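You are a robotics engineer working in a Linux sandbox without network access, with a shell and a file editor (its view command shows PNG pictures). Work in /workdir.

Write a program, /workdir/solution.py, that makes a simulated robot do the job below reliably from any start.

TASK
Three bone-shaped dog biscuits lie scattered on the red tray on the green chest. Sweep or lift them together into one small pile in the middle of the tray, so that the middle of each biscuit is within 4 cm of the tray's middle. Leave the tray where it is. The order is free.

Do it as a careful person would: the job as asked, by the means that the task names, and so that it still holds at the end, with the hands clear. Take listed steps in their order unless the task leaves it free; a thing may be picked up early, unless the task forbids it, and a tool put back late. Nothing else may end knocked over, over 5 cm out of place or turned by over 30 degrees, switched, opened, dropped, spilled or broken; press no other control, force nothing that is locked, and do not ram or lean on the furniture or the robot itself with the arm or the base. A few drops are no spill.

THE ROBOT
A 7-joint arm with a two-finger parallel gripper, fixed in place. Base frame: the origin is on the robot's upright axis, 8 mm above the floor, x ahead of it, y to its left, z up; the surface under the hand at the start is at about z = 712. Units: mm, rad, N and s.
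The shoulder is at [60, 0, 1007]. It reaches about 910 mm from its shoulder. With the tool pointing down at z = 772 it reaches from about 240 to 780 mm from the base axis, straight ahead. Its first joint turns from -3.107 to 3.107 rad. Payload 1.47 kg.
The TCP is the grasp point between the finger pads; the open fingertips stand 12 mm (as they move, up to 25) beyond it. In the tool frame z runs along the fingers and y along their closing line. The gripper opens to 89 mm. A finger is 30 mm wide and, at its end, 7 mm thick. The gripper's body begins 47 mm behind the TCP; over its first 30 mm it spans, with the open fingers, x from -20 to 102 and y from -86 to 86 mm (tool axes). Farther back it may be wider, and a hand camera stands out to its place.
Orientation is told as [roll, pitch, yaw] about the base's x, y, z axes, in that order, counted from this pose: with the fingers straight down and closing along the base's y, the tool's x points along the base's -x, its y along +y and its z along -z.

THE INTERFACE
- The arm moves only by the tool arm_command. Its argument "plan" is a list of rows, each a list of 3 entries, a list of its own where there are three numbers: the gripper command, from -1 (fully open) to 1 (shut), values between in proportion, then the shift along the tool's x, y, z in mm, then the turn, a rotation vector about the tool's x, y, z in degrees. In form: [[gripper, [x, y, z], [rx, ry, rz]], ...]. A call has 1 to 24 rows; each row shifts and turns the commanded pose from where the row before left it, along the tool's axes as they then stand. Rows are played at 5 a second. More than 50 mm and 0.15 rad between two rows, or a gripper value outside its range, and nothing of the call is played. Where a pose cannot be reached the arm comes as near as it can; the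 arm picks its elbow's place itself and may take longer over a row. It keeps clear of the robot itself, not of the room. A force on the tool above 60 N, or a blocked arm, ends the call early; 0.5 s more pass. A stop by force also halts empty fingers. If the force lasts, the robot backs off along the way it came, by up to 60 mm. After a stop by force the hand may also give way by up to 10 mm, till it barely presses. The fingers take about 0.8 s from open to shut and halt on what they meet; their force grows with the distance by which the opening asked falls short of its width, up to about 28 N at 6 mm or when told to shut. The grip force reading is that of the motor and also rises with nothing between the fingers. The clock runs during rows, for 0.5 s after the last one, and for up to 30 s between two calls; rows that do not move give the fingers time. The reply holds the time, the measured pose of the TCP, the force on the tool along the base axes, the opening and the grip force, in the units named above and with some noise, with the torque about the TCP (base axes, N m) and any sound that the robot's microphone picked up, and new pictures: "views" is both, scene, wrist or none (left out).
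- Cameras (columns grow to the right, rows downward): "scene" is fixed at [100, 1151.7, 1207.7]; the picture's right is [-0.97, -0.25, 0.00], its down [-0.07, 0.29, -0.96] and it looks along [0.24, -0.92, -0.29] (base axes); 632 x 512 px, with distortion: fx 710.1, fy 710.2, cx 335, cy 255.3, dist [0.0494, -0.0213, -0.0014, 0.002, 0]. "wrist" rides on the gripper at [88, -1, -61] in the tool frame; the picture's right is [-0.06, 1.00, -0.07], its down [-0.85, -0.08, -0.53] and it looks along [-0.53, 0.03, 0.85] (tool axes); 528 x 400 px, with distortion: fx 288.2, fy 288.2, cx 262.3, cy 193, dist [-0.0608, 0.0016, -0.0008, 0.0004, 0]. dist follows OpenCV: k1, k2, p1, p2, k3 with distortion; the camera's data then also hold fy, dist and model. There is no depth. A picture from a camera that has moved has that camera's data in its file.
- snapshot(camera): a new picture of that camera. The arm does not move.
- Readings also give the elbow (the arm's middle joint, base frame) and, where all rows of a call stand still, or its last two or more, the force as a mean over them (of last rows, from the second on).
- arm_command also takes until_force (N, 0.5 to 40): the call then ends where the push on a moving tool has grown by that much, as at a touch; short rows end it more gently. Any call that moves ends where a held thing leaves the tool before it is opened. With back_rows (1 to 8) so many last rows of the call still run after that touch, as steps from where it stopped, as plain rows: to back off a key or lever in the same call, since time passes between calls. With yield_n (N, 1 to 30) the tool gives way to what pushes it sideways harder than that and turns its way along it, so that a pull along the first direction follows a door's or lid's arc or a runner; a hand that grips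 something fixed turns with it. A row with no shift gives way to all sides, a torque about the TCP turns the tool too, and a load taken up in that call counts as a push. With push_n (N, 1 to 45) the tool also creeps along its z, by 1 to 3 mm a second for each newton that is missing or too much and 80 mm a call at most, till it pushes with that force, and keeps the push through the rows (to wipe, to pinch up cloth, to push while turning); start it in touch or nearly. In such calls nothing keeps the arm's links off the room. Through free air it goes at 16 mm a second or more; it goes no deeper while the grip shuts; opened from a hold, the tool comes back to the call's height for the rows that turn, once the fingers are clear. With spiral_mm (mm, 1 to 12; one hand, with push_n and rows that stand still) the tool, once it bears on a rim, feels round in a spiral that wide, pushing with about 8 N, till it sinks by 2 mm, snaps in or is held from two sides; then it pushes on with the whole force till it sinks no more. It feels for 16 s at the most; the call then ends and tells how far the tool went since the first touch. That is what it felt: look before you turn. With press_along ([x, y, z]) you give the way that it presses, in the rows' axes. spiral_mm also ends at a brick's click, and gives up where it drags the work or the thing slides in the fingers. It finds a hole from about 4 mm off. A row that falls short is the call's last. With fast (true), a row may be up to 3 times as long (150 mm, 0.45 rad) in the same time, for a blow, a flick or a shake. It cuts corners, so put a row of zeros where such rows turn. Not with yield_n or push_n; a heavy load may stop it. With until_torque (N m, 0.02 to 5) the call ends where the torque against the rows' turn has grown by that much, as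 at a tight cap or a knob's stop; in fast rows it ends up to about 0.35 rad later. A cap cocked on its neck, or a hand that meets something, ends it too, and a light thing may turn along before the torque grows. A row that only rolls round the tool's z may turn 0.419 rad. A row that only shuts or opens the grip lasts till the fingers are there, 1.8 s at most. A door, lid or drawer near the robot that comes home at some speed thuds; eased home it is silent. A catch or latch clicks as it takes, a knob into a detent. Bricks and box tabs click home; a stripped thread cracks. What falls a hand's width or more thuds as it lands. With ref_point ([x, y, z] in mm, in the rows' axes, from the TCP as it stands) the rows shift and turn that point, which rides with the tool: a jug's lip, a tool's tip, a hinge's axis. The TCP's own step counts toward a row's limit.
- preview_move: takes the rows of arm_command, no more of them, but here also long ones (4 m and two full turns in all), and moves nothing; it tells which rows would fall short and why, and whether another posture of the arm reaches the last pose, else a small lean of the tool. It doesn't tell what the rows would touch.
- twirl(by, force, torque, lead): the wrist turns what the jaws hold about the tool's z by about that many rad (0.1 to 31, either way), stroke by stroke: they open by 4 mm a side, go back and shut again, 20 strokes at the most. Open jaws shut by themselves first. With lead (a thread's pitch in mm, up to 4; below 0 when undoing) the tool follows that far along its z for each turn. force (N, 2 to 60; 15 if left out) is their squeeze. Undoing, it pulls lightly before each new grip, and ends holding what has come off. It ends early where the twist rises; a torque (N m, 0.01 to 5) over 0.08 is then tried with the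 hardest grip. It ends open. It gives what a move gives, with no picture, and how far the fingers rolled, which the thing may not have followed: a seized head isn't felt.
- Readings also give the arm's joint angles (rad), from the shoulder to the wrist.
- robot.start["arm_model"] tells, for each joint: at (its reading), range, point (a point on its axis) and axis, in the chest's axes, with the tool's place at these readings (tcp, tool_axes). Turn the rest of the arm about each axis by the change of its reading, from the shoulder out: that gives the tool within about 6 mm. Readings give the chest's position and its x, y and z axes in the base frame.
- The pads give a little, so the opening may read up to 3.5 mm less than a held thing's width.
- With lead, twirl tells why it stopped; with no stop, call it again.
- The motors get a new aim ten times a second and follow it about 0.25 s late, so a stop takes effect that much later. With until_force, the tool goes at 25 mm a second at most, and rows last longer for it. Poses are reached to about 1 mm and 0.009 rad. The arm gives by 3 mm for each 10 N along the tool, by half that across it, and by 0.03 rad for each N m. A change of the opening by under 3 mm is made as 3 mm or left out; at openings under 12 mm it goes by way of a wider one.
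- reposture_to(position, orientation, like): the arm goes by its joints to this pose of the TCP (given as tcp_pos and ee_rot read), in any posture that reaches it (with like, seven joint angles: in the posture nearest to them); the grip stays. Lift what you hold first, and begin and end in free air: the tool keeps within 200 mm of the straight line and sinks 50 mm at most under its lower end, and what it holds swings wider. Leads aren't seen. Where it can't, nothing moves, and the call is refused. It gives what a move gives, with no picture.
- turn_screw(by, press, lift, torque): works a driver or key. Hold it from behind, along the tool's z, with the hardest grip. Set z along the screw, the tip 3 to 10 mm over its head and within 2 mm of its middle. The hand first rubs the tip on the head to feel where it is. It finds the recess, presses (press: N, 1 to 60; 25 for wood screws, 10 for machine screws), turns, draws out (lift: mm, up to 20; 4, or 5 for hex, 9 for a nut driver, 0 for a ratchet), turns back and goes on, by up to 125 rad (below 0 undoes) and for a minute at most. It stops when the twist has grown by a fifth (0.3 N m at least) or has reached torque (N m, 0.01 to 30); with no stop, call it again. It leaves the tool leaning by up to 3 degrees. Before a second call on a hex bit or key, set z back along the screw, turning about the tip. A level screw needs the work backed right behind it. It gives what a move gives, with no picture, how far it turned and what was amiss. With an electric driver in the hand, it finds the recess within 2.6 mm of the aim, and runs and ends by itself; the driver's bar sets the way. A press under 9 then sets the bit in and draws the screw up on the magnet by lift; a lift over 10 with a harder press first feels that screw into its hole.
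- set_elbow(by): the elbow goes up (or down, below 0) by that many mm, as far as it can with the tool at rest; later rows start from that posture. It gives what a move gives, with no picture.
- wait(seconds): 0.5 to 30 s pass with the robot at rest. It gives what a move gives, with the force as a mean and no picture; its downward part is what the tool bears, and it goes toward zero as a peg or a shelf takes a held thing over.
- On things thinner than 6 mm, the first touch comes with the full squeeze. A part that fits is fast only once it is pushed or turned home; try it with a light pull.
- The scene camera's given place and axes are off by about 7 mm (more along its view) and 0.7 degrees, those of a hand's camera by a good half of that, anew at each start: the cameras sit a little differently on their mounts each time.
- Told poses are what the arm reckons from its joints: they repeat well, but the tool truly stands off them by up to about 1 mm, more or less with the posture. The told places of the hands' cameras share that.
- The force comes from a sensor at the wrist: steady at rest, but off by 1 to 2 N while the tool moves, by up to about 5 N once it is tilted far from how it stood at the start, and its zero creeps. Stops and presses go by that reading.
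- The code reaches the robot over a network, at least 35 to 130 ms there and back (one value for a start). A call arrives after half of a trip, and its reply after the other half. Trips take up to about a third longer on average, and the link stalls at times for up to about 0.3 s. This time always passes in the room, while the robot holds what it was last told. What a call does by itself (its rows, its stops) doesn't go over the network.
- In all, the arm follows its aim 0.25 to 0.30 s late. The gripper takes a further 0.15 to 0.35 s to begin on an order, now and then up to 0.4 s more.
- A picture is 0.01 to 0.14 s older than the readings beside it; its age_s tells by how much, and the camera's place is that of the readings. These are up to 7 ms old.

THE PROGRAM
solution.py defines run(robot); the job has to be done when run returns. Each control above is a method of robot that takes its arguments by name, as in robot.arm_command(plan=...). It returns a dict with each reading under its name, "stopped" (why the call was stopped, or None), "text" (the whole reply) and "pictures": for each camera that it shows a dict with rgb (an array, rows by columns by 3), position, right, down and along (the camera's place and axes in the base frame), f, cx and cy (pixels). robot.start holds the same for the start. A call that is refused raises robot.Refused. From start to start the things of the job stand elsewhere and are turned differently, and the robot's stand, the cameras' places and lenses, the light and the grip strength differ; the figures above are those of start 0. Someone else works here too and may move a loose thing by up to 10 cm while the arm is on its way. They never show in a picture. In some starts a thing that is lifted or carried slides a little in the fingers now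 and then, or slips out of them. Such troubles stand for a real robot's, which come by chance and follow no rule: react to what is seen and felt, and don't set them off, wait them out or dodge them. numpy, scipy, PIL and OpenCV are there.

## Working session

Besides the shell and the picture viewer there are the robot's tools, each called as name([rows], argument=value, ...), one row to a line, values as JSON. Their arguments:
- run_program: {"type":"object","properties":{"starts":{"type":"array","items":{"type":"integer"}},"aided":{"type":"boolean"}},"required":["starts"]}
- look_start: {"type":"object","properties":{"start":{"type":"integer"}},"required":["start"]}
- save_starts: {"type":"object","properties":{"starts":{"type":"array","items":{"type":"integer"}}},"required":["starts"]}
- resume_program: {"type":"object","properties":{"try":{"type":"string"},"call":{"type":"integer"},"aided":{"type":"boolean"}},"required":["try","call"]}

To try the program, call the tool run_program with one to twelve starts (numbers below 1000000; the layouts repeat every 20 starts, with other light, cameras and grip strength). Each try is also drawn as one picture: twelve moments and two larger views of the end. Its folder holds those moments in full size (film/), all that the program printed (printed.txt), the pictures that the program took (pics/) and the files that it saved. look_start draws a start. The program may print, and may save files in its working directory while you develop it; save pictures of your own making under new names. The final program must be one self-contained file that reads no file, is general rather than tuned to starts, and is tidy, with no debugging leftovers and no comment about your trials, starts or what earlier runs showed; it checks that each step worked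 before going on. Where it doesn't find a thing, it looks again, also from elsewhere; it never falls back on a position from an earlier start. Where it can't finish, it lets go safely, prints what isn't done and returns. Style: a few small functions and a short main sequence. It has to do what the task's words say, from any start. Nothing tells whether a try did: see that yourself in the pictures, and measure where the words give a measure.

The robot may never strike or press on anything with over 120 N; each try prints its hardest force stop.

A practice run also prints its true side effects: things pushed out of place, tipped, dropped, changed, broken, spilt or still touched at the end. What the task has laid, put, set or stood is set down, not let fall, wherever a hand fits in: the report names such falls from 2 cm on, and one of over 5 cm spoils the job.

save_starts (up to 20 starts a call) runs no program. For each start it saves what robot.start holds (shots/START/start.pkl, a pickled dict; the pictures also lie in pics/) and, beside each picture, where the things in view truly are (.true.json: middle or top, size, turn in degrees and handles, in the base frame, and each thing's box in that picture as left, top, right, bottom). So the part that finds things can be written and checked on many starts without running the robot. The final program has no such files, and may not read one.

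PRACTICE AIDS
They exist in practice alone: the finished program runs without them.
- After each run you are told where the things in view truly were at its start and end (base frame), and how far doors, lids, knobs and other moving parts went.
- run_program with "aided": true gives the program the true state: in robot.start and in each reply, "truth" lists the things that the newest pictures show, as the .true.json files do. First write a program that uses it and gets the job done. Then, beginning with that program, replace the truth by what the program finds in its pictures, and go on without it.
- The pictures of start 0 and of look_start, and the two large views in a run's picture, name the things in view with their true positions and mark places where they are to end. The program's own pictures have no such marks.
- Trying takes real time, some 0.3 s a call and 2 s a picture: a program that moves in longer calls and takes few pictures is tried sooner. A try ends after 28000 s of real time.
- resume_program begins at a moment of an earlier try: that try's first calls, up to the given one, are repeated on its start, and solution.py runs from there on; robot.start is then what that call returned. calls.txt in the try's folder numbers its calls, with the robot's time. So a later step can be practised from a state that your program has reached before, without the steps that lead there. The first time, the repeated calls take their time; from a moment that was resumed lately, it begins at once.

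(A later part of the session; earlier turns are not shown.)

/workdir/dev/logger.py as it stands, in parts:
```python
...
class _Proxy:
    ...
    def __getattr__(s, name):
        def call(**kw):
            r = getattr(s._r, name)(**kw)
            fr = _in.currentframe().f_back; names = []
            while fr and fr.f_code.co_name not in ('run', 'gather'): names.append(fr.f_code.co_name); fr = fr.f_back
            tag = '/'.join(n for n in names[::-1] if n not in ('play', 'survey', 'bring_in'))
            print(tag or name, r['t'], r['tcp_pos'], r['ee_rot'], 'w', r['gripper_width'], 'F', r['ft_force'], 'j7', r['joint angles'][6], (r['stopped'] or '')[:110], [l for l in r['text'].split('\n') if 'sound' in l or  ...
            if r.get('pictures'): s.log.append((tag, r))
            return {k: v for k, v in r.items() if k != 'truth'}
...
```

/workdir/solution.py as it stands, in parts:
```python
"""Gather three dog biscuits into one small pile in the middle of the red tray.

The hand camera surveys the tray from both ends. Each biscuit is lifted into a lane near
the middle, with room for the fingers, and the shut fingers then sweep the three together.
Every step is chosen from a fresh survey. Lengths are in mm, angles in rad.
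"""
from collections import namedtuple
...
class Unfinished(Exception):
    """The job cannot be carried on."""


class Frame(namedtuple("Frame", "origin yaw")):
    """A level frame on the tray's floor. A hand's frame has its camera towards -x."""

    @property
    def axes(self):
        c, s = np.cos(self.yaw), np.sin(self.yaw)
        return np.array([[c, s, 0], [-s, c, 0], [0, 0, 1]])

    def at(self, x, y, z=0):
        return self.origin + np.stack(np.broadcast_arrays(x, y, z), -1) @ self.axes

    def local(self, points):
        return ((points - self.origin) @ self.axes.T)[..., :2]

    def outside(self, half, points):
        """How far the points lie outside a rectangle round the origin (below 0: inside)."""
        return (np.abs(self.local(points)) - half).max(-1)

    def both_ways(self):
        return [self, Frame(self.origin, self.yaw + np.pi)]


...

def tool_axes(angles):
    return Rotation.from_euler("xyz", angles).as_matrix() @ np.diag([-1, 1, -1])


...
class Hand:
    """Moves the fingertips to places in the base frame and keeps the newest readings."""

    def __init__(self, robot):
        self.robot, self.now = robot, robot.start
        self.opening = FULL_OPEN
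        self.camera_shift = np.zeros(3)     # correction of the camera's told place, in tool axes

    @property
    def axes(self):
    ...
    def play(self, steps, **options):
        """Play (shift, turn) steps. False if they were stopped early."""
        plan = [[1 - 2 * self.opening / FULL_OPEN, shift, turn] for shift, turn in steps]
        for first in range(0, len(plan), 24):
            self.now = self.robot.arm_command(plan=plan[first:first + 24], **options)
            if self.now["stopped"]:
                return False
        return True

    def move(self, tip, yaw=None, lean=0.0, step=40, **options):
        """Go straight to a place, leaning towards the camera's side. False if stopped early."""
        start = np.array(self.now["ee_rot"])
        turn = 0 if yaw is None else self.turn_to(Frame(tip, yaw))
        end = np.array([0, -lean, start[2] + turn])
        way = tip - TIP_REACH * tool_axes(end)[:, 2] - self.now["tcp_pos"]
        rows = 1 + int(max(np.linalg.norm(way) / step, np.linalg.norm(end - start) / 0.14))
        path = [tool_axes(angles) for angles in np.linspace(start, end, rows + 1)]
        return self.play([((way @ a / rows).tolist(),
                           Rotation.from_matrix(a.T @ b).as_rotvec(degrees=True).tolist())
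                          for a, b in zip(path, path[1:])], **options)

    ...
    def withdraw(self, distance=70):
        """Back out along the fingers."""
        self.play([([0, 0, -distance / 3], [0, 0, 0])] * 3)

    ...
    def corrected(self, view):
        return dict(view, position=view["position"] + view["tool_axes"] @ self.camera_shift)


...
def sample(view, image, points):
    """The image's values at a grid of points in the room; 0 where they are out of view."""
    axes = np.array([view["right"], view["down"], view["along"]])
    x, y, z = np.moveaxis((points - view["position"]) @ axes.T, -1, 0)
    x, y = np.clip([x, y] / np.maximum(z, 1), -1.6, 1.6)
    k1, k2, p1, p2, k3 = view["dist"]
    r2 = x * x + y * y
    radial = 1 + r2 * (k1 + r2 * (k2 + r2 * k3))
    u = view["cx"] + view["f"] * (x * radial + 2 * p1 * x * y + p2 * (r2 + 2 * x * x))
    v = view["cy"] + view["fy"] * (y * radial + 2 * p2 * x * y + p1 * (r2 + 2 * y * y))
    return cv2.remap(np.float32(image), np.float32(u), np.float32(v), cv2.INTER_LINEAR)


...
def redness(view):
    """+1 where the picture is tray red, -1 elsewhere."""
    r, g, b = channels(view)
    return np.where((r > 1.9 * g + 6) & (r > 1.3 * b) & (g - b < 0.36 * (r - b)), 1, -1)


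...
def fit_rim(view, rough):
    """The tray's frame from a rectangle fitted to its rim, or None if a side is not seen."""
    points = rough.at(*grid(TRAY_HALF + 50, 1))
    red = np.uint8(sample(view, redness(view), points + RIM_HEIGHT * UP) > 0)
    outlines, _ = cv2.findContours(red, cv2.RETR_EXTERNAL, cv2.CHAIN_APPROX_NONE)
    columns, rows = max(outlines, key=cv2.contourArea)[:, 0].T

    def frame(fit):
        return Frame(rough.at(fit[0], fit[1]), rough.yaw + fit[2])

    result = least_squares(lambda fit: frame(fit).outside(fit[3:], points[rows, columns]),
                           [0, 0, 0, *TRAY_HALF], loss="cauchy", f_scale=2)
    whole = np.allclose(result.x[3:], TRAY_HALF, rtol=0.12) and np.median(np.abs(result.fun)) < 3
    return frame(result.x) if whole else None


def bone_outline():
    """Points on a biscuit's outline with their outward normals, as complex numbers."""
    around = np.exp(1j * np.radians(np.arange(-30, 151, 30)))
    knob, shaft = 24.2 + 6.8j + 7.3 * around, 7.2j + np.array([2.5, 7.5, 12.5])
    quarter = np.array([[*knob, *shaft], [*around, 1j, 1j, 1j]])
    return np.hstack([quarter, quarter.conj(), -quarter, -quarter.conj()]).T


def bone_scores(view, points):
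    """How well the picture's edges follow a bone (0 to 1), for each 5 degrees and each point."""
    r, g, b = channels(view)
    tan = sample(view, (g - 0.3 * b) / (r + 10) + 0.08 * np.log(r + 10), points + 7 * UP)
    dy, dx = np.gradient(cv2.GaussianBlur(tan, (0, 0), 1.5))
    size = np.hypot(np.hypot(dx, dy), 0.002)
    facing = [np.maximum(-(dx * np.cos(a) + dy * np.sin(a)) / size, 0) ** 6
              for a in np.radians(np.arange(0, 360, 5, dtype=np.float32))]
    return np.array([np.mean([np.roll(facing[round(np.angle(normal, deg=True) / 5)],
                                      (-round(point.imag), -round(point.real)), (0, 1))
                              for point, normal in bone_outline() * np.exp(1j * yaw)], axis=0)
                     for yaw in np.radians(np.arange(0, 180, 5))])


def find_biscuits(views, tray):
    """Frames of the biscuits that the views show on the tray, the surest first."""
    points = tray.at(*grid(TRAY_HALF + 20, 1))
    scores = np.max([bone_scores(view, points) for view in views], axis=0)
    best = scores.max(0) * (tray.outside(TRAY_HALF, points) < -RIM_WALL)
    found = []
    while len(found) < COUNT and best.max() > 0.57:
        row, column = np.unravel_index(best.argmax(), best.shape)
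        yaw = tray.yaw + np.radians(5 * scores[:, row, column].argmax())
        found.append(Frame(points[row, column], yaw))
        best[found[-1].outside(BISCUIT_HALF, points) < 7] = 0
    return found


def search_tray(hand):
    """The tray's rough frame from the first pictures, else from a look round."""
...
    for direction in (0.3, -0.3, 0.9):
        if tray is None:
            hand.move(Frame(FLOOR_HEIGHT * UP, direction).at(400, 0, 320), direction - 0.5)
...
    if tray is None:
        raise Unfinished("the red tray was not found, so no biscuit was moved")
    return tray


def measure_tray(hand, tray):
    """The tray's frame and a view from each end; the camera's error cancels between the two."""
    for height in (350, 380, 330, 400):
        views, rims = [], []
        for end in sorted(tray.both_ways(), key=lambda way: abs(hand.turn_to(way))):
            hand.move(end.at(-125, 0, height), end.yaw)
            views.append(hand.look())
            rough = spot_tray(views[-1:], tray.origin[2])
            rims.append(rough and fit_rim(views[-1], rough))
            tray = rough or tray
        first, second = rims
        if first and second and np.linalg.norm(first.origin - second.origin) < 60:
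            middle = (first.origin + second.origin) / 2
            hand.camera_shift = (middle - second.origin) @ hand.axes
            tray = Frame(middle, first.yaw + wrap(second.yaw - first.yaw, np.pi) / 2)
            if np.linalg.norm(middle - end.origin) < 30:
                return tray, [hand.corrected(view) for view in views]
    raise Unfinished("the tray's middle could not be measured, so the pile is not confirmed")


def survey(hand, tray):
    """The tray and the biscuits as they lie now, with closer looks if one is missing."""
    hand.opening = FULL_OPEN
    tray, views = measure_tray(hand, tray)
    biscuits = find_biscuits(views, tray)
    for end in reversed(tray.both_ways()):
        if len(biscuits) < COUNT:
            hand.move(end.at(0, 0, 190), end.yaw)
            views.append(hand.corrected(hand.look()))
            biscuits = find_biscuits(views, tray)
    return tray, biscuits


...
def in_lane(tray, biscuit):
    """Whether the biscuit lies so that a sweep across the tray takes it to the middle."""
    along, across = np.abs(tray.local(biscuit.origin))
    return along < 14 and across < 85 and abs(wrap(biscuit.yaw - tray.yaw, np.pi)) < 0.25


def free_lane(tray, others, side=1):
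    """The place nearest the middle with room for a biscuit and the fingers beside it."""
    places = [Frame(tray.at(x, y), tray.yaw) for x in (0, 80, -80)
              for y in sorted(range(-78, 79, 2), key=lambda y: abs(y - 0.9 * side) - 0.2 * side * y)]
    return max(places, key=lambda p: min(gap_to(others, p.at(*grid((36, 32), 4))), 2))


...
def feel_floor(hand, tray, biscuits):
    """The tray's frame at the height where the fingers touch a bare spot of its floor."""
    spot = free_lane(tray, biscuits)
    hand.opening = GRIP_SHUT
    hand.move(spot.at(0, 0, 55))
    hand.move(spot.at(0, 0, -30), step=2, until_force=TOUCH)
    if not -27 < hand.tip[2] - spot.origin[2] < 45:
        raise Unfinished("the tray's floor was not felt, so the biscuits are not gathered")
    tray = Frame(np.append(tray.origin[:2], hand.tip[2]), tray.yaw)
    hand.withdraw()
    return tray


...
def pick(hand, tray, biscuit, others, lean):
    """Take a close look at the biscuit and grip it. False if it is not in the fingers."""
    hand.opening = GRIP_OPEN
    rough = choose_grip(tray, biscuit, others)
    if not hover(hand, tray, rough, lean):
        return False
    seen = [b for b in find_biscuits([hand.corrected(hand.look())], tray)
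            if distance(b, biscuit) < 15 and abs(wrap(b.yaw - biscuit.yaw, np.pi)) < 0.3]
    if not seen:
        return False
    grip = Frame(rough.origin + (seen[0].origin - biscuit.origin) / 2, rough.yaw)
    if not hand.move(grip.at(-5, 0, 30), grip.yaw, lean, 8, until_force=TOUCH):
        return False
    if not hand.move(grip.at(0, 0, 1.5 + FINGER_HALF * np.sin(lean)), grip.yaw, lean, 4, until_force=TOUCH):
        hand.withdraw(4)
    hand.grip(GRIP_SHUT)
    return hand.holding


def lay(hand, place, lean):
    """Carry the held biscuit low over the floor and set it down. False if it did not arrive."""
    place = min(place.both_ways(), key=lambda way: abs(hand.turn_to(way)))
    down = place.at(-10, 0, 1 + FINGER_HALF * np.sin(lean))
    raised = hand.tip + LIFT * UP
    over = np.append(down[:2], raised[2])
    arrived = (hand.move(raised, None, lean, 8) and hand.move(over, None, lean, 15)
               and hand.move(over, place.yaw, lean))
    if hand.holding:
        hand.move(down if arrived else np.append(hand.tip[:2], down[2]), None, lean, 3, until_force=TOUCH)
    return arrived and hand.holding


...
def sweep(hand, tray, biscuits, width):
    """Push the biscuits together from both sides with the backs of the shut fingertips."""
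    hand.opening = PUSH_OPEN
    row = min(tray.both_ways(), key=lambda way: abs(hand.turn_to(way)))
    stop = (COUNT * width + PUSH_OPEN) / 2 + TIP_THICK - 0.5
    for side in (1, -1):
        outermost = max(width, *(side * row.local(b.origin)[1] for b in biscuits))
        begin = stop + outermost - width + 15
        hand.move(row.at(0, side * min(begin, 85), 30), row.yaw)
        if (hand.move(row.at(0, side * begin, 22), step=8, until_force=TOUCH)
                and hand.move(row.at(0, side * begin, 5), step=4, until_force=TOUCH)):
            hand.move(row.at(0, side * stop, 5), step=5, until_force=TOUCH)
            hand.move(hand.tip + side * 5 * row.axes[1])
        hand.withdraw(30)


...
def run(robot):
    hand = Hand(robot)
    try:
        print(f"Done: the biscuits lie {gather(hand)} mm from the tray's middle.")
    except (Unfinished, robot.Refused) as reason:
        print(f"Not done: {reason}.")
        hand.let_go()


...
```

View /workdir/runs/009_start8/film.png

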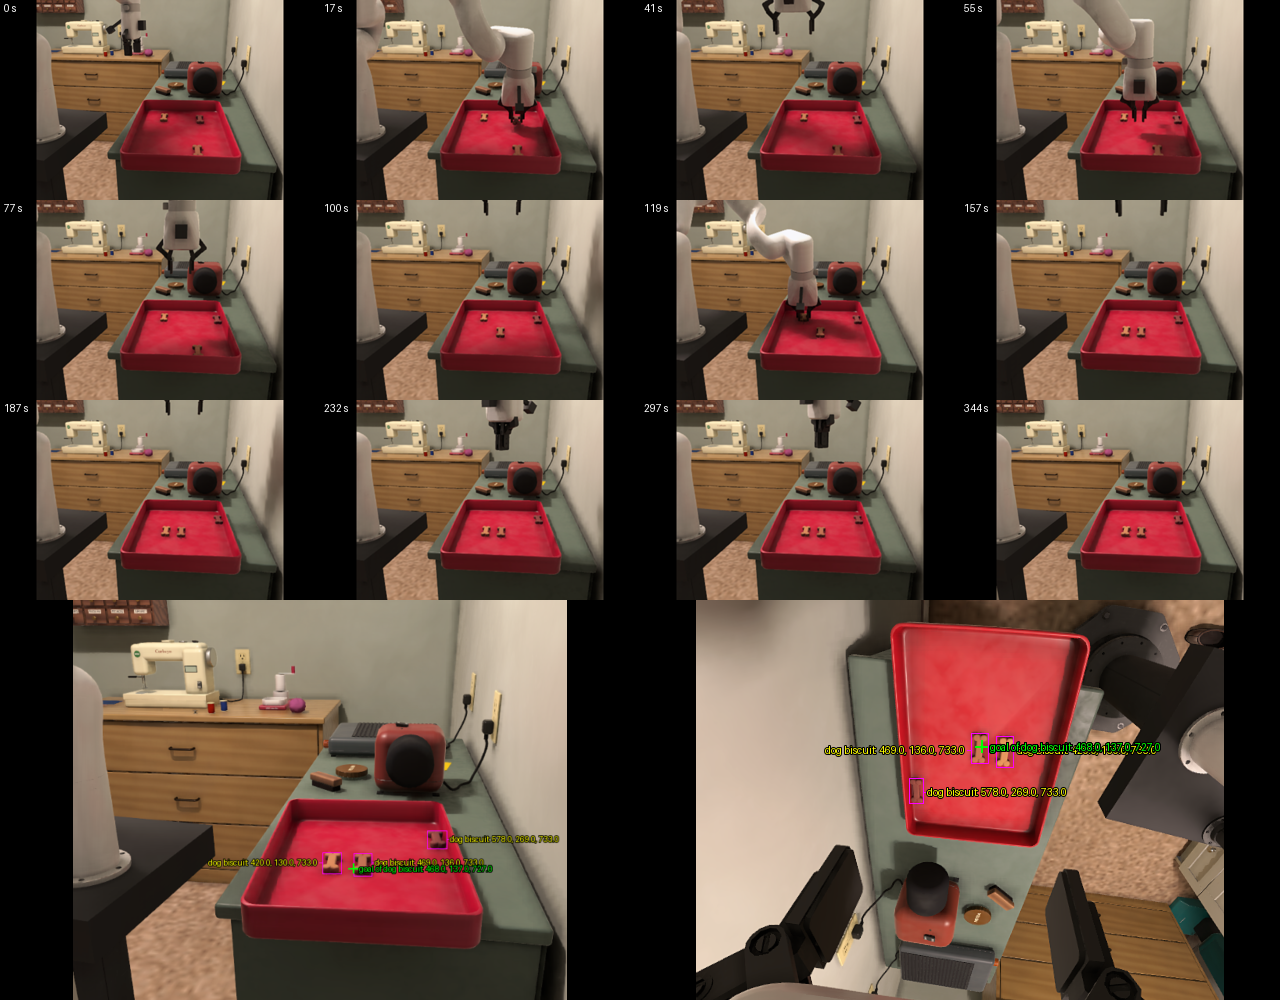

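```bash
cd /workdir; python - <<'E'
import pickle,glob,numpy as np
np.set_printoptions(precision=2,suppress=True,linewidth=200)
for d in sorted(glob.glob('runs/007*')):
    L=pickle.load(open(d+'/log.pkl','rb'))
    J=np.array([r['joint angles'] for t,r in L]); E=np.array([r['elbow'] for t,r in L])
    print(d[-3:],'start',J[0],E[0].astype(int),'j3',J[1:,2].min(),J[1:,2].max(),'elbow',E[1:].min(0).astype(int),E[1:].max(0).astype(int))
for s in range(12,20):
    r=pickle.load(open(f'shots/{s}/start.pkl','rb')); print(s,r['joint angles'],r['elbow'],r['tcp_pos'])
E
```

```text
100 start [ 0.33  0.05  0.24  2.02 -0.01  1.07 -2.57] [ 119   32 1296] j3 -0.091 0.208 elbow [  70   -4 1268] [ 202   16 1304]
101 start [ 1.07 -0.52 -0.6   2.53 -0.32  1.07 -2.45] [  35 -107 1283] j3 -0.986 0.187 elbow [ 137   69 1191] [ 269  140 1279]
102 start [ 1.31 -0.35 -0.84  2.31 -0.29  1.08 -2.5 ] [  80  -75 1294] j3 -0.941 -0.194 elbow [  50  -68 1256] [ 217   73 1304]
103 start [ 1.19 -0.63 -0.61  2.26 -0.35  1.43 -2.41] [  36 -139 1269] j3 -1.56 -0.686 elbow [ 137   27 1197] [ 237  144 1292]
104 start [ 1.68 -0.63 -1.35  1.89 -0.62  1.44 -2.66] [ 129 -156 1250] j3 -2.398 -1.574 elbow [ 132 -122 1189] [ 286   -3 1294]
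105 start [ 1.23 -0.18  0.01  2.26  0.    1.06 -1.91] [  59   -1 1305] j3 -0.52 -0.166 elbow [  35  -34 1273] [ 177   61 1303]
106 start [-0.27  0.02 -0.12  1.98  0.    1.15  2.75] [ 114  -21 1298] j3 -0.082 0.276 elbow [  82   -7 1249] [ 231   27 1304]
107 start [ 1.27 -0.47 -0.71  2.17 -0.31  1.36 -2.45] [  63 -103 1286] j3 -0.937 -0.557 elbow [  84  -37 1243] [ 202  112 1303]
108 start [ 1.27 -0.52 -0.73  2.26 -0.35  1.3  -2.44] [  60 -115 1281] j3 -0.787 -0.468 elbow [  65  -43 1268] [ 171   91 1303]
109 start [-0.16  0.03 -0.29  1.98  0.01  1.14  2.69] [ 114  -23 1299] j3 -0.284 0.028 elbow [  46  -15 1266] [ 197   42 1304]
110 start [ 0.54  0.03  0.1   1.91 -0.    1.21 -2.5 ] [ 109   36 1298] j3 -0.328 -0.005 elbow [  23  -17 1276] [ 182   33 1305]
111 start [ 0.99  0.04  0.01  1.95  0.    1.16 -2.15] [  93   51 1297] j3 -0.906 -0.145 elbow [ 189   32 1177] [ 281  104 1267]
12 [-0.653, -0.241, 0.213, 2.149, 0.054, 1.229, 2.677] [51.1, 21.0, 1304.1] [432.7, -164.5, 1015.3]
13 [0.977, -0.572, -0.387, 2.443, -0.222, 1.244, -2.424] [10.9, -108.9, 1280.1] [341.8, 157.1, 994.3]
14 [1.792, -0.548, -1.552, 2.035, -0.599, 1.189, -2.648] [145.0, -136.0, 1257.8] [533.1, 22.3, 942.7]
15 [1.091, -0.145, 0.014, 2.145, 0.002, 1.143, -2.04] [64.0, 9.0, 1305.1] [253.1, 383.3, 985.8]
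16 [0.407, 0.044, 0.159, 1.991, -0.009, 1.107, -2.573] [116.1, 33.0, 1297.0] [467.7, 257.8, 966.8]
17 [1.487, -0.695, -1.122, 1.974, -0.616, 1.525, -2.632] [93.1, -172.9, 1246.9] [482.3, -7.8, 1047.3]
18 [0.356, 0.031, 0.166, 1.97, -0.005, 1.14, -2.618] [114.0, 28.8, 1298.0] [477.6, 238.7, 978.8]
19 [1.086, -0.421, 0.002, 2.409, 0.0, 1.155, -2.056] [25.9, -63.0, 1296.1] [222.2, 308.5, 981.1]
```

```bash
cd /workdir; cp dev/main.py dev/main_v1.py; cat > dev/main.py <<'E'
"""Gather three dog biscuits into one small pile in the middle of the red tray.

The hand camera surveys the tray from both ends. Each biscuit is lifted into a lane near
the middle, with room for the fingers, and the shut fingers then sweep the three together.
Every step is checked, and the next one chosen, by a fresh survey. Units: mm, rad and N.
"""
from collections import namedtuple

import cv2
import numpy as np
from scipy.optimize import least_squares
from scipy.spatial.transform import Rotation

COUNT = 3
PILE_RADIUS = 35                    # the 40 asked for, less a margin for the measurement
MAX_STEPS = 18
FLOOR_HEIGHT = 720                  # rough; the tray's floor is found by touch
TRAY_HALF = np.array([210, 150])    # rough; the rim is fitted in the pictures
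CLEAR_HALF = np.array([150, 155])   # beyond this, things beside the tray may be in the way
RIM_HEIGHT, RIM_WALL = 45, 5
LENGTH, WIDTH = 62, 26              # of a biscuit
FULL_OPEN, PUSH_OPEN = 89, 4
TIP_REACH, TIP_THICK = 25, 7        # the shut fingertips: beyond the TCP, and their thickness
FINGER_HALF, FINGER_THICK = 15, 14  # the fingers above their tips
PLAY = 11                           # between an open finger and the biscuit
LEAN, SET_BACK = 0.21, 10           # keep the back of the hand off things beside the tray
LIFT = 16                           # just clears a lying biscuit
PULL = 45                           # takes a hemmed-in biscuit into the open
TOUCH = 4
UP = np.array([0.0, 0.0, 1.0])
STILL = [0, 0, 0], [0, 0, 0]


class Unfinished(Exception):
    """The job cannot be carried on."""


class Frame(namedtuple("Frame", "origin yaw")):
    """A level frame on the tray's floor. A hand's frame has its camera towards -x."""

    @property
    def axes(self):
        c, s = np.cos(self.yaw), np.sin(self.yaw)
        return np.array([[c, s, 0], [-s, c, 0], [0, 0, 1]])

    def at(self, x, y, z=0):
        return self.origin + np.stack(np.broadcast_arrays(x, y, z), -1) @ self.axes

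    def local(self, points):
        return ((points - self.origin) @ self.axes.T)[..., :2]

    def outside(self, half, points):
        """How far the points lie outside a rectangle round the origin (below 0: inside)."""
        return (np.abs(self.local(points)) - half).max(-1)

    def moved(self, x=0, y=0, turn=0):
        return Frame(self.at(x, y), self.yaw + turn)


def distance(a, b):
    return np.linalg.norm(a.local(b.origin))


def wrap(angle, period=2 * np.pi):
    return (angle + period / 2) % period - period / 2


def grid(half, step):
    return np.meshgrid(*(np.arange(-h, h + step / 2, step) for h in half))


# ---------------------------------------------------------------- moving

def tool_axes(angles):
    return Rotation.from_euler("xyz", angles).as_matrix() @ np.diag([-1, 1, -1])


def plain_posture(place, yaw):
    """Rough joint angles that point the hand down over a place, with the elbow up."""
    bearing = np.arctan2(place[1], place[0] - 60)
    return [bearing, 0.2, 0, 1.8, 0, 1.2, wrap(bearing - yaw - np.pi)]


class Hand:
    """Moves the fingertips to places in the base frame and keeps the newest readings."""

    def __init__(self, robot):
        self.robot, self.now = robot, robot.start
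        self.opening = FULL_OPEN
        self.camera_shift = np.zeros(3)     # correction of the camera's told place, in tool axes

    @property
    def axes(self):
        return tool_axes(self.now["ee_rot"])

    @property
    def tip(self):
        return self.now["tcp_pos"] + TIP_REACH * self.axes[:, 2]

    def holds(self, span):
        return abs(self.now["gripper_width"] - span) < 5.5

    def turn_to(self, yaw):
        """The turn to a yaw that keeps the last joint within its range."""
        joint = self.now["joint angles"][6]
        return joint + wrap(yaw - self.now["ee_rot"][2] - joint)

    def both_ways(self, frame):
        """The frame and its reverse, the one that the wrist reaches more easily first."""
        easy = self.now["joint angles"][6] / 3
        return sorted([frame, frame.moved(turn=np.pi)], key=lambda way: abs(self.turn_to(way.yaw) - easy))

    def travel(self, tip, yaw):
        """Go through free air to a place, upright and in the plain posture."""
        self.now = self.robot.reposture_to(position=list(tip + TIP_REACH * UP),
                                           orientation=[0, 0, wrap(yaw)], like=plain_posture(tip, yaw))
        if self.now["stopped"]:
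            raise Unfinished(f"the arm was stopped on its way ({self.now['stopped']})")

    def play(self, steps, **options):
        """Play (shift, turn) steps. False if they were stopped early."""
        plan = [[1 - 2 * self.opening / FULL_OPEN, shift, turn] for shift, turn in steps]
        for first in range(0, len(plan), 24):
            self.now = self.robot.arm_command(plan=plan[first:first + 24], **options)
            if self.now["stopped"]:
                return False
        return True

    def move(self, tip, step, lean=0.0, turn=0.0, **options):
        """Go straight to a place, leaning towards the camera's side. False if stopped early."""
        start = np.array(self.now["ee_rot"])
        end = np.array([0, -lean, start[2] + turn])
        way = tip - TIP_REACH * tool_axes(end)[:, 2] - self.now["tcp_pos"]
        rows = 1 + int(max(np.linalg.norm(way) / step, np.linalg.norm(end - start) / 0.12))
        path = [tool_axes(angles) for angles in np.linspace(start, end, rows + 1)]
        return self.play([((way @ a / rows).tolist(),
                           Rotation.from_matrix(a.T @ b).as_rotvec(degrees=True).tolist())
                          for a, b in zip(path, path[1:])], **options)

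    def grip(self, opening):
        self.opening = min(opening, FULL_OPEN)
        self.play([STILL] * 2)

    def withdraw(self, distance=70):
        """Back out along the fingers."""
        self.play([([0, 0, -distance / 3], [0, 0, 0])] * 3)

    def let_go(self):
        self.grip(self.now["gripper_width"] + 9)
        self.withdraw()

    def look(self):
        self.play([STILL], views="wrist")
        return dict(self.now["pictures"]["wrist"], tool_axes=self.axes)

    def corrected(self, view):
        return dict(view, position=view["position"] + view["tool_axes"] @ self.camera_shift)


# ---------------------------------------------------------------- seeing

def sample(view, image, points):
    """The image's values at a grid of points in the room; 0 where they are out of view."""
    axes = np.array([view["right"], view["down"], view["along"]])
    x, y, z = np.moveaxis((points - view["position"]) @ axes.T, -1, 0)
    x, y = np.clip([x, y] / np.maximum(z, 1), -1.6, 1.6)
    k1, k2, p1, p2, k3 = view["dist"]
    r2 = x * x + y * y
    radial = 1 + r2 * (k1 + r2 * (k2 + r2 * k3))
    u = view["cx"] + view["f"] * (x * radial + 2 * p1 * x * y + p2 * (r2 + 2 * x * x))
    v = view["cy"] + view["fy"] * (y * radial + 2 * p2 * x * y + p1 * (r2 + 2 * y * y))
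    return cv2.remap(np.float32(image), np.float32(u), np.float32(v), cv2.INTER_LINEAR)


def channels(view):
    return cv2.split(cv2.GaussianBlur(np.float32(view["rgb"]), (0, 0), 0.6))


def redness(view):
    """+1 where the picture is tray red, -1 elsewhere."""
    r, g, b = channels(view)
    return np.where((r > 1.9 * g + 6) & (r > 1.3 * b) & (g - b < 0.36 * (r - b)), 1, -1)


def spot_tray(views, floor):
    """The rough frame of the tray-sized red box within reach, or None."""
    points = Frame(np.array([550, 0, floor]), 0).at(*grid((500, 900), 10))
    red = sum(np.minimum(*(sample(view, redness(view), points + z * UP) for z in (0, RIM_HEIGHT)))
              for view in views)
    patch = Frame(0, 0).at(*grid((300, 300), 10))
    best, tray = 0.6, None
    for yaw in np.radians(np.arange(0, 180, 5)):
        gap = Frame(0, yaw).outside(TRAY_HALF, patch)
        score = cv2.filter2D(red, -1, (2 * (gap < 0) - (gap < 40)) / np.sum(gap < 0))
        if score.max() > best:
            best, tray = score.max(), Frame(points.reshape(-1, 3)[score.argmax()], yaw)
    return tray


def fit_rim(view, rough):
    """The tray's frame from a rectangle fitted to its rim, or None if a side is not seen."""
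    points = rough.at(*grid(TRAY_HALF + 50, 1))
    red = np.uint8(sample(view, redness(view), points + RIM_HEIGHT * UP) > 0)
    outlines, _ = cv2.findContours(red, cv2.RETR_EXTERNAL, cv2.CHAIN_APPROX_NONE)
    columns, rows = max(outlines, key=cv2.contourArea)[:, 0].T
    fit = least_squares(lambda x: rough.moved(*x[:3]).outside(x[3:], points[rows, columns]),
                        [0, 0, 0, *TRAY_HALF], loss="cauchy", f_scale=2)
    whole = np.allclose(fit.x[3:], TRAY_HALF, rtol=0.12) and np.median(np.abs(fit.fun)) < 3
    return rough.moved(*fit.x[:3]) if whole else None


def bone_outline():
    """Points on a biscuit's outline with their outward normals, as complex numbers."""
    around = np.exp(1j * np.radians(np.arange(-30, 151, 30)))
    knob, shaft = 24.2 + 6.8j + 7.3 * around, 7.2j + np.array([2.5, 7.5, 12.5])
    quarter = np.array([[*knob, *shaft], [*around, 1j, 1j, 1j]])
    return np.hstack([quarter, quarter.conj(), -quarter, -quarter.conj()]).T


def bone_scores(view, points):
    """How well the picture's edges follow a bone (0 to 1), for each 5 degrees and each point."""
    r, g, b = channels(view)
    tan = sample(view, (g - 0.3 * b) / (r + 10) + 0.08 * np.log(r + 10), points + 7 * UP)
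    dy, dx = np.gradient(cv2.GaussianBlur(tan, (0, 0), 1.5))
    size = np.hypot(np.hypot(dx, dy), 0.002)
    facing = [np.maximum(-(dx * np.cos(a) + dy * np.sin(a)) / size, 0) ** 6
              for a in np.radians(np.arange(0, 360, 5, dtype=np.float32))]
    return np.array([np.mean([np.roll(facing[round(np.angle(normal, deg=True) / 5)],
                                      (-round(point.imag), -round(point.real)), (0, 1))
                              for point, normal in bone_outline() * np.exp(1j * yaw)], axis=0)
                     for yaw in np.radians(np.arange(0, 180, 5))])


def find_biscuits(views, tray):
    """Frames of the biscuits that the views show on the tray, the surest first."""
    points = tray.at(*grid(TRAY_HALF + 20, 1))
    scores = np.max([bone_scores(view, points) for view in views], axis=0)
    best = scores.max(0) * (tray.outside(TRAY_HALF, points) < -RIM_WALL)
    found = []
    while len(found) < COUNT and best.max() > 0.57:
        row, column = np.unravel_index(best.argmax(), best.shape)
        yaw = tray.yaw + np.radians(5 * scores[:, row, column].argmax())
        found.append(Frame(points[row, column], yaw))
        best[found[-1].outside((LENGTH / 2, WIDTH / 2), points) < 7] = 0
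    return found


def search_tray(hand):
    """The tray's rough frame from the first pictures, else from a look round."""
    tray = spot_tray(hand.now["pictures"].values(), FLOOR_HEIGHT)
    for direction in (0.3, -0.3, 0.9):
        if tray is None:
            hand.travel(Frame(FLOOR_HEIGHT * UP, direction).at(400, 0, 320), direction - 0.5)
            tray = spot_tray([hand.look()], FLOOR_HEIGHT)
    if tray is None:
        raise Unfinished("the red tray was not found")
    return tray


def measure_tray(hand, tray):
    """The tray's frame and a view from each end; the camera's error cancels between the two."""
    for height in (350, 380, 330, 400):
        views, rims = [], []
        for end in hand.both_ways(tray):
            hand.travel(end.at(-125, 0, height), end.yaw)
            views.append(hand.look())
            rough = spot_tray(views[-1:], tray.origin[2])
            rims.append(rough and fit_rim(views[-1], rough))
            tray = rough or tray
        first, second = rims
        if first and second and distance(first, second) < 60:
            tray = first.moved(*first.local(second.origin) / 2, wrap(second.yaw - first.yaw, np.pi) / 2)
            if distance(tray, end) < 30:
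                hand.camera_shift = (tray.origin - second.origin) @ hand.axes
                return tray, [hand.corrected(view) for view in views]
    raise Unfinished("the tray's middle could not be measured")


def survey(hand, tray):
    """The tray and the biscuits as they lie now, with closer looks if one is missing."""
    hand.opening = FULL_OPEN
    tray, views = measure_tray(hand, tray)
    biscuits = find_biscuits(views, tray)
    for end in hand.both_ways(tray):
        if len(biscuits) < COUNT:
            hand.travel(end.at(0, 0, 200), end.yaw)
            views.append(hand.corrected(hand.look()))
            biscuits = find_biscuits(views, tray)
    return tray, biscuits


# ---------------------------------------------------------------- choosing

def room(tray, others, points):
    """The least gap between the points and the rim or the other biscuits."""
    gaps = [other.outside((LENGTH / 2, WIDTH / 2), points) for other in others]
    return np.min([-tray.outside(TRAY_HALF - RIM_WALL, points), *gaps])


def in_lane(tray, biscuit):
    """Whether the biscuit lies so that a sweep across the tray takes it to the middle."""
    along, across = np.abs(tray.local(biscuit.origin))
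    return along < 12 and across < 85 and abs(wrap(biscuit.yaw - tray.yaw, np.pi)) < 0.25


def free_lane(tray, others, side=1):
    """The place nearest the middle with room for a biscuit and the fingers beside it."""
    places = [tray.moved(x, sign * y) for x in (0, 80, -80) for y in range(0, 79, 6) for sign in (side, -side)]
    return max(places, key=lambda place: min(room(tray, others, place.at(*grid((36, 32), 4))), 0))


def choose_grip(tray, biscuit, others):
    """The hand's frame and the span to grip: across the biscuit, else end to end. Or None."""
    options = []
    for quarter, (span, pull) in enumerate([(WIDTH, 0), (LENGTH, PULL)] * 2):
        grip = biscuit.moved(turn=quarter * np.pi / 2).moved(-SET_BACK)
        jaws = grid((FINGER_HALF + pull / 2, span / 2 + PLAY + FINGER_THICK), 1)
        body = grip.at([-125, -15, -15, 32], [0, 75, -75, 0])
        overhang = np.maximum(tray.outside(CLEAR_HALF, body), 0).sum()
        strain = 20 * max(abs(plain_posture(*grip)[6]) - 2.5, 0)
        if room(tray, others, grip.moved(-pull / 2).at(*jaws)) > 2:
            options.append((overhang + strain + pull, quarter, grip, span))
    return min(options)[2:] if options else None


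# ---------------------------------------------------------------- acting

def feel_floor(hand, tray, biscuits):
    """The tray's frame at the height where the fingers touch a bare spot of its floor."""
    spot = free_lane(tray, biscuits)
    hand.opening = 18
    hand.move(spot.at(0, 0, 55), 40)
    hand.move(spot.at(0, 0, -30), 2, until_force=TOUCH)
    floor = hand.tip[2]
    if not -27 < floor - spot.origin[2] < 45:
        raise Unfinished("the tray's floor was not felt")
    hand.withdraw()
    return Frame(np.append(tray.origin[:2], floor), tray.yaw)


def grip_height(span):
    """Where the leaning tips just clear the floor; they reach less far the wider they stand."""
    return 1.5 + FINGER_HALF * np.sin(LEAN) - (span / 44) ** 3


def pick(hand, tray, biscuit, grip, span):
    """Take a close look at the biscuit and grip it. False if it is not in the fingers."""
    hand.travel(tray.at(0, 0, 200), grip.yaw)
    hand.opening = span + 2 * PLAY
    x, y = np.clip(tray.local(grip.at(-17, 0)), 80 - TRAY_HALF, TRAY_HALF - 80)
    if not hand.move(tray.at(x, y, 80), 25, LEAN):
        return False
    seen = [b for b in find_biscuits([hand.corrected(hand.look())], tray)
            if distance(b, biscuit) < 12 and abs(wrap(b.yaw - biscuit.yaw, np.pi)) < 0.3]
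    if not seen:
        return False
    grip = Frame(grip.origin + (seen[0].origin - biscuit.origin) / 2, grip.yaw)
    if not hand.move(grip.at(-5, 0, 30), 8, LEAN, until_force=TOUCH):
        return False
    if not hand.move(grip.at(0, 0, grip_height(span)), 4, LEAN, until_force=TOUCH):
        hand.withdraw(4)
    hand.grip(span - 8)
    return hand.holds(span)


def lay(hand, place, span):
    """Carry the held biscuit low over the floor and set it down. False if it did not arrive."""
    down = place.at(0, 0, grip_height(span))
    arrived = (hand.move(hand.tip + LIFT * UP, 8, LEAN)
               and hand.move(np.append(down[:2], hand.tip[2]), 15, LEAN, hand.turn_to(place.yaw)))
    if hand.holds(span):
        hand.move(down if arrived else np.append(hand.tip[:2], down[2]), 2, LEAN, until_force=TOUCH)
    return arrived and hand.holds(span)


def bring_in(hand, tray, biscuits):
    """Lift a stray biscuit into a lane, or a hemmed-in one into the open. False if that failed."""
    for biscuit in sorted(biscuits, key=lambda b: np.linalg.norm(tray.local(b.origin) * [1, 2])):
        others = [b for b in biscuits if b is not biscuit]
        choice = None if in_lane(tray, biscuit) else choose_grip(tray, biscuit, others)
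        if choice:
            break
    else:
        raise Unfinished("a biscuit lies where the fingers have no room")
    grip, span = choice
    done = pick(hand, tray, biscuit, grip, span)
    if done:
        lane = free_lane(tray, others, np.copysign(1, tray.local(biscuit.origin)[1]))
        place = hand.both_ways(lane)[0].moved(-SET_BACK) if span == WIDTH else grip.moved(-PULL)
        done = lay(hand, place, span)
    hand.let_go()
    return done


def sweep(hand, tray, biscuits):
    """Push the biscuits together from both sides with the backs of the shut fingertips."""
    hand.opening = PUSH_OPEN
    row = hand.both_ways(tray)[0]
    back = (WIDTH + PUSH_OPEN) / 2 + TIP_THICK
    for side, stop in (1, WIDTH - 4), (-1, WIDTH):
        begin = max(WIDTH, *(side * row.local(b.origin)[1] for b in biscuits)) + back + 15
        if (hand.move(row.at(0, side * min(begin, 85), 60), 40)
                and hand.move(row.at(0, side * begin, 22), 8, until_force=TOUCH)
                and hand.move(row.at(0, side * begin, 5), 4, until_force=TOUCH)):
            hand.move(row.at(0, side * (stop + back), 5), 5, until_force=TOUCH)
            hand.move(hand.tip + side * 5 * row.axes[1], 8)
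        hand.withdraw(55)


def gather(hand):
    """Survey and act in turn until the pile is seen. After a failed step, feel the floor anew."""
    tray, went_well = search_tray(hand), False
    for _ in range(MAX_STEPS):
        tray, biscuits = survey(hand, tray)
        distances = [round(distance(tray, b)) for b in biscuits]
        if len(biscuits) == COUNT and max(distances) <= PILE_RADIUS:
            return distances
        if not went_well:
            tray, went_well = feel_floor(hand, tray, biscuits), True
        elif not all(in_lane(tray, b) for b in biscuits):
            went_well = bring_in(hand, tray, biscuits)
        elif len(biscuits) == COUNT:
            sweep(hand, tray, biscuits)
    raise Unfinished(f"{len(biscuits)} were last seen, {distances} mm from the tray's middle")


def run(robot):
    hand = Hand(robot)
    try:
        print(f"Done: the biscuits lie {gather(hand)} mm from the tray's middle.")
    except (Unfinished, robot.Refused) as reason:
        print(f"The biscuits are not known to be piled up: {reason}.")
        hand.let_go()
E
python - <<'E'
s=open('/workdir/dev/logger.py').read()
s=s.replace("'j7', r['joint angles'][6],","np.round(r['joint angles'], 1).tolist(), np.round(r['elbow']).astype(int).tolist(),")
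open('/workdir/dev/logger.py','w').write(s)
E
cat dev/main.py dev/logger.py > solution.py; wc -l dev/main.py
```

```text
433 dev/main.py
```

run_program(starts=[4,14,17,8], aided=true)

```text
start 4: the program ran to its end; ended at 146 s after 73 calls; force stops 0; side effects: none; picture: runs/010_start4/film.png
truly, at the start (base frame, mm): dog biscuit middle [488.0, 260.0, 734.0], turned 91.0 degrees; red lid top [550.0, 141.0, 728.0], turned 91.0 degrees; dog biscuit middle [601.0, 21.0, 734.0], turned 91.0 degrees; dog biscuit middle [618.0, 251.0, 734.0], turned 91.0 degrees; red box lid middle [550.0, 141.0, 748.0], turned 91.0 degrees; shoe polisher brush middle [627.0, 357.0, 823.0], turned to -0.0 degrees (shut 0.0, open 360.0)
truly, at the end (base frame, mm): dog biscuit middle [525.0, 136.0, 734.0], turned 91.0 degrees; red lid top [550.0, 141.0, 728.0], turned 91.0 degrees; dog biscuit middle [550.0, 141.0, 734.0], turned 91.0 degrees; dog biscuit middle [576.0, 137.0, 734.0], turned 91.0 degrees; red box lid middle [550.0, 141.0, 748.0], turned 91.0 degrees; shoe polisher brush middle [627.0, 357.0, 823.0], turned to -0.0 degrees (shut 0.0, open 360.0)
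truly, parts that move: shoe polisher brush turns from 0 (shut) to 360 (open) degrees: -0 at the start, -0 to -0 on the way, -0 at the end; shoe polisher power switch turns from -7 (shut) to 7 (open) degrees: -7 at the start, -7 to -7 on the way, -7 at the end; shoe chest top drawer slides from 0 (shut) to 320 (open) mm: 0 at the start, 0 to 0 on the way, 0 at the end
Done: the biscuits lie [26, 26, 2] mm from the tray's middle.

start 14: the program ran to its end; ended at 155 s after 77 calls; force stops 0; side effects: none; picture: runs/010_start14/film.png
truly, at the start (base frame, mm): dog biscuit middle [452.0, 321.0, 725.0], turned 92.0 degrees; red lid top [517.0, 204.0, 719.0], turned 92.0 degrees; dog biscuit middle [571.0, 86.0, 725.0], turned 92.0 degrees; dog biscuit middle [582.0, 316.0, 725.0], turned 92.0 degrees; red box lid middle [517.0, 204.0, 739.0], turned 92.0 degrees
truly, at the end (base frame, mm): dog biscuit middle [493.0, 203.0, 725.0], turned 92.0 degrees; red lid top [517.0, 204.0, 719.0], turned 92.0 degrees; dog biscuit middle [520.0, 205.0, 725.0], turned 92.0 degrees; dog biscuit middle [547.0, 204.0, 725.0], turned 92.0 degrees; red box lid middle [517.0, 204.0, 739.0], turned 92.0 degrees
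truly, parts that move: shoe polisher brush turns from 0 (shut) to 360 (open) degrees: -0 at the start, -0 to -0 on the way, -0 at the end; shoe polisher power switch turns from -7 (shut) to 7 (open) degrees: -7 at the start, -7 to -7 on the way, -7 at the end; shoe chest top drawer slides from 0 (shut) to 320 (open) mm: 0 at the start, 0 to 0 on the way, 0 at the end
Done: the biscuits lie [26, 29, 4] mm from the tray's middle.

start 17: the program ran to its end; ended at 157 s after 73 calls; force stops 0; side effects: none; picture: runs/010_start17/film.png
truly, at the start (base frame, mm): dog biscuit middle [479.0, 155.0, 729.0], turned 89.0 degrees; red lid top [538.0, 34.0, 723.0], turned 89.0 degrees; dog biscuit middle [586.0, -87.0, 729.0], turned 89.0 degrees; dog biscuit middle [609.0, 143.0, 729.0], turned 89.0 degrees; red box lid middle [538.0, 34.0, 743.0], turned 89.0 degrees
truly, at the end (base frame, mm): dog biscuit middle [514.0, 33.0, 729.0], turned 89.0 degrees; red lid top [538.0, 34.0, 723.0], turned 89.0 degrees; dog biscuit middle [540.0, 35.0, 729.0], turned 89.0 degrees; dog biscuit middle [566.0, 32.0, 729.0], turned 89.0 degrees; red box lid middle [538.0, 34.0, 743.0], turned 89.0 degrees
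truly, parts that move: shoe polisher brush turns from 0 (shut) to 360 (open) degrees: 0 at the start, 0 to 0 on the way, 0 at the end; shoe polisher power switch turns from -7 (shut) to 7 (open) degrees: -7 at the start, -7 to -7 on the way, -7 at the end
Done: the biscuits lie [26, 27, 5] mm from the tray's middle.

start 8: the program ran to its end; ended at 146 s after 72 calls; force stops 0; side effects: none; picture: runs/010_start8/film.png
truly, at the start (base frame, mm): dog biscuit middle [385.0, 242.0, 733.0], turned 101.0 degrees; red lid top [466.0, 135.0, 727.0], turned 101.0 degrees; dog biscuit middle [537.0, 26.0, 733.0], turned 101.0 degrees; dog biscuit middle [514.0, 256.0, 733.0], turned 101.0 degrees; polish brush middle [295.0, 558.0, 738.0], turned 146.0 degrees; shoe polisher brush middle [504.0, 479.0, 822.0], turned to 0.0 degrees (shut 0.0, open 360.0); shoe polisher power switch middle [470.0, 601.0, 878.0], turned to -7.0 degrees (shut -7.0, open 7.0); polish tin lid middle [336.0, 669.0, 739.0], turned 91.0 degrees; brown polish tin middle [336.0, 669.0, 732.0], turned 91.0 degrees; shoe polisher middle [490.0, 604.0, 797.0], turned -84.0 degrees; red box lid middle [466.0, 135.0, 747.0], turned 101.0 degrees
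truly, at the end (base frame, mm): dog biscuit middle [440.0, 130.0, 733.0], turned 100.0 degrees; red lid top [466.0, 135.0, 727.0], turned 101.0 degrees; dog biscuit middle [465.0, 133.0, 733.0], turned 100.0 degrees; dog biscuit middle [489.0, 138.0, 733.0], turned 100.0 degrees; red box lid middle [466.0, 135.0, 747.0], turned 101.0 degrees
truly, parts that move: shoe polisher brush turns from 0 (shut) to 360 (open) degrees: 0 at the start, 0 to 0 on the way, 0 at the end; shoe polisher power switch turns from -7 (shut) to 7 (open) degrees: -7 at the start, -7 to -7 on the way, -7 at the end
Done: the biscuits lie [27, 24, 5] mm from the tray's middle.
```

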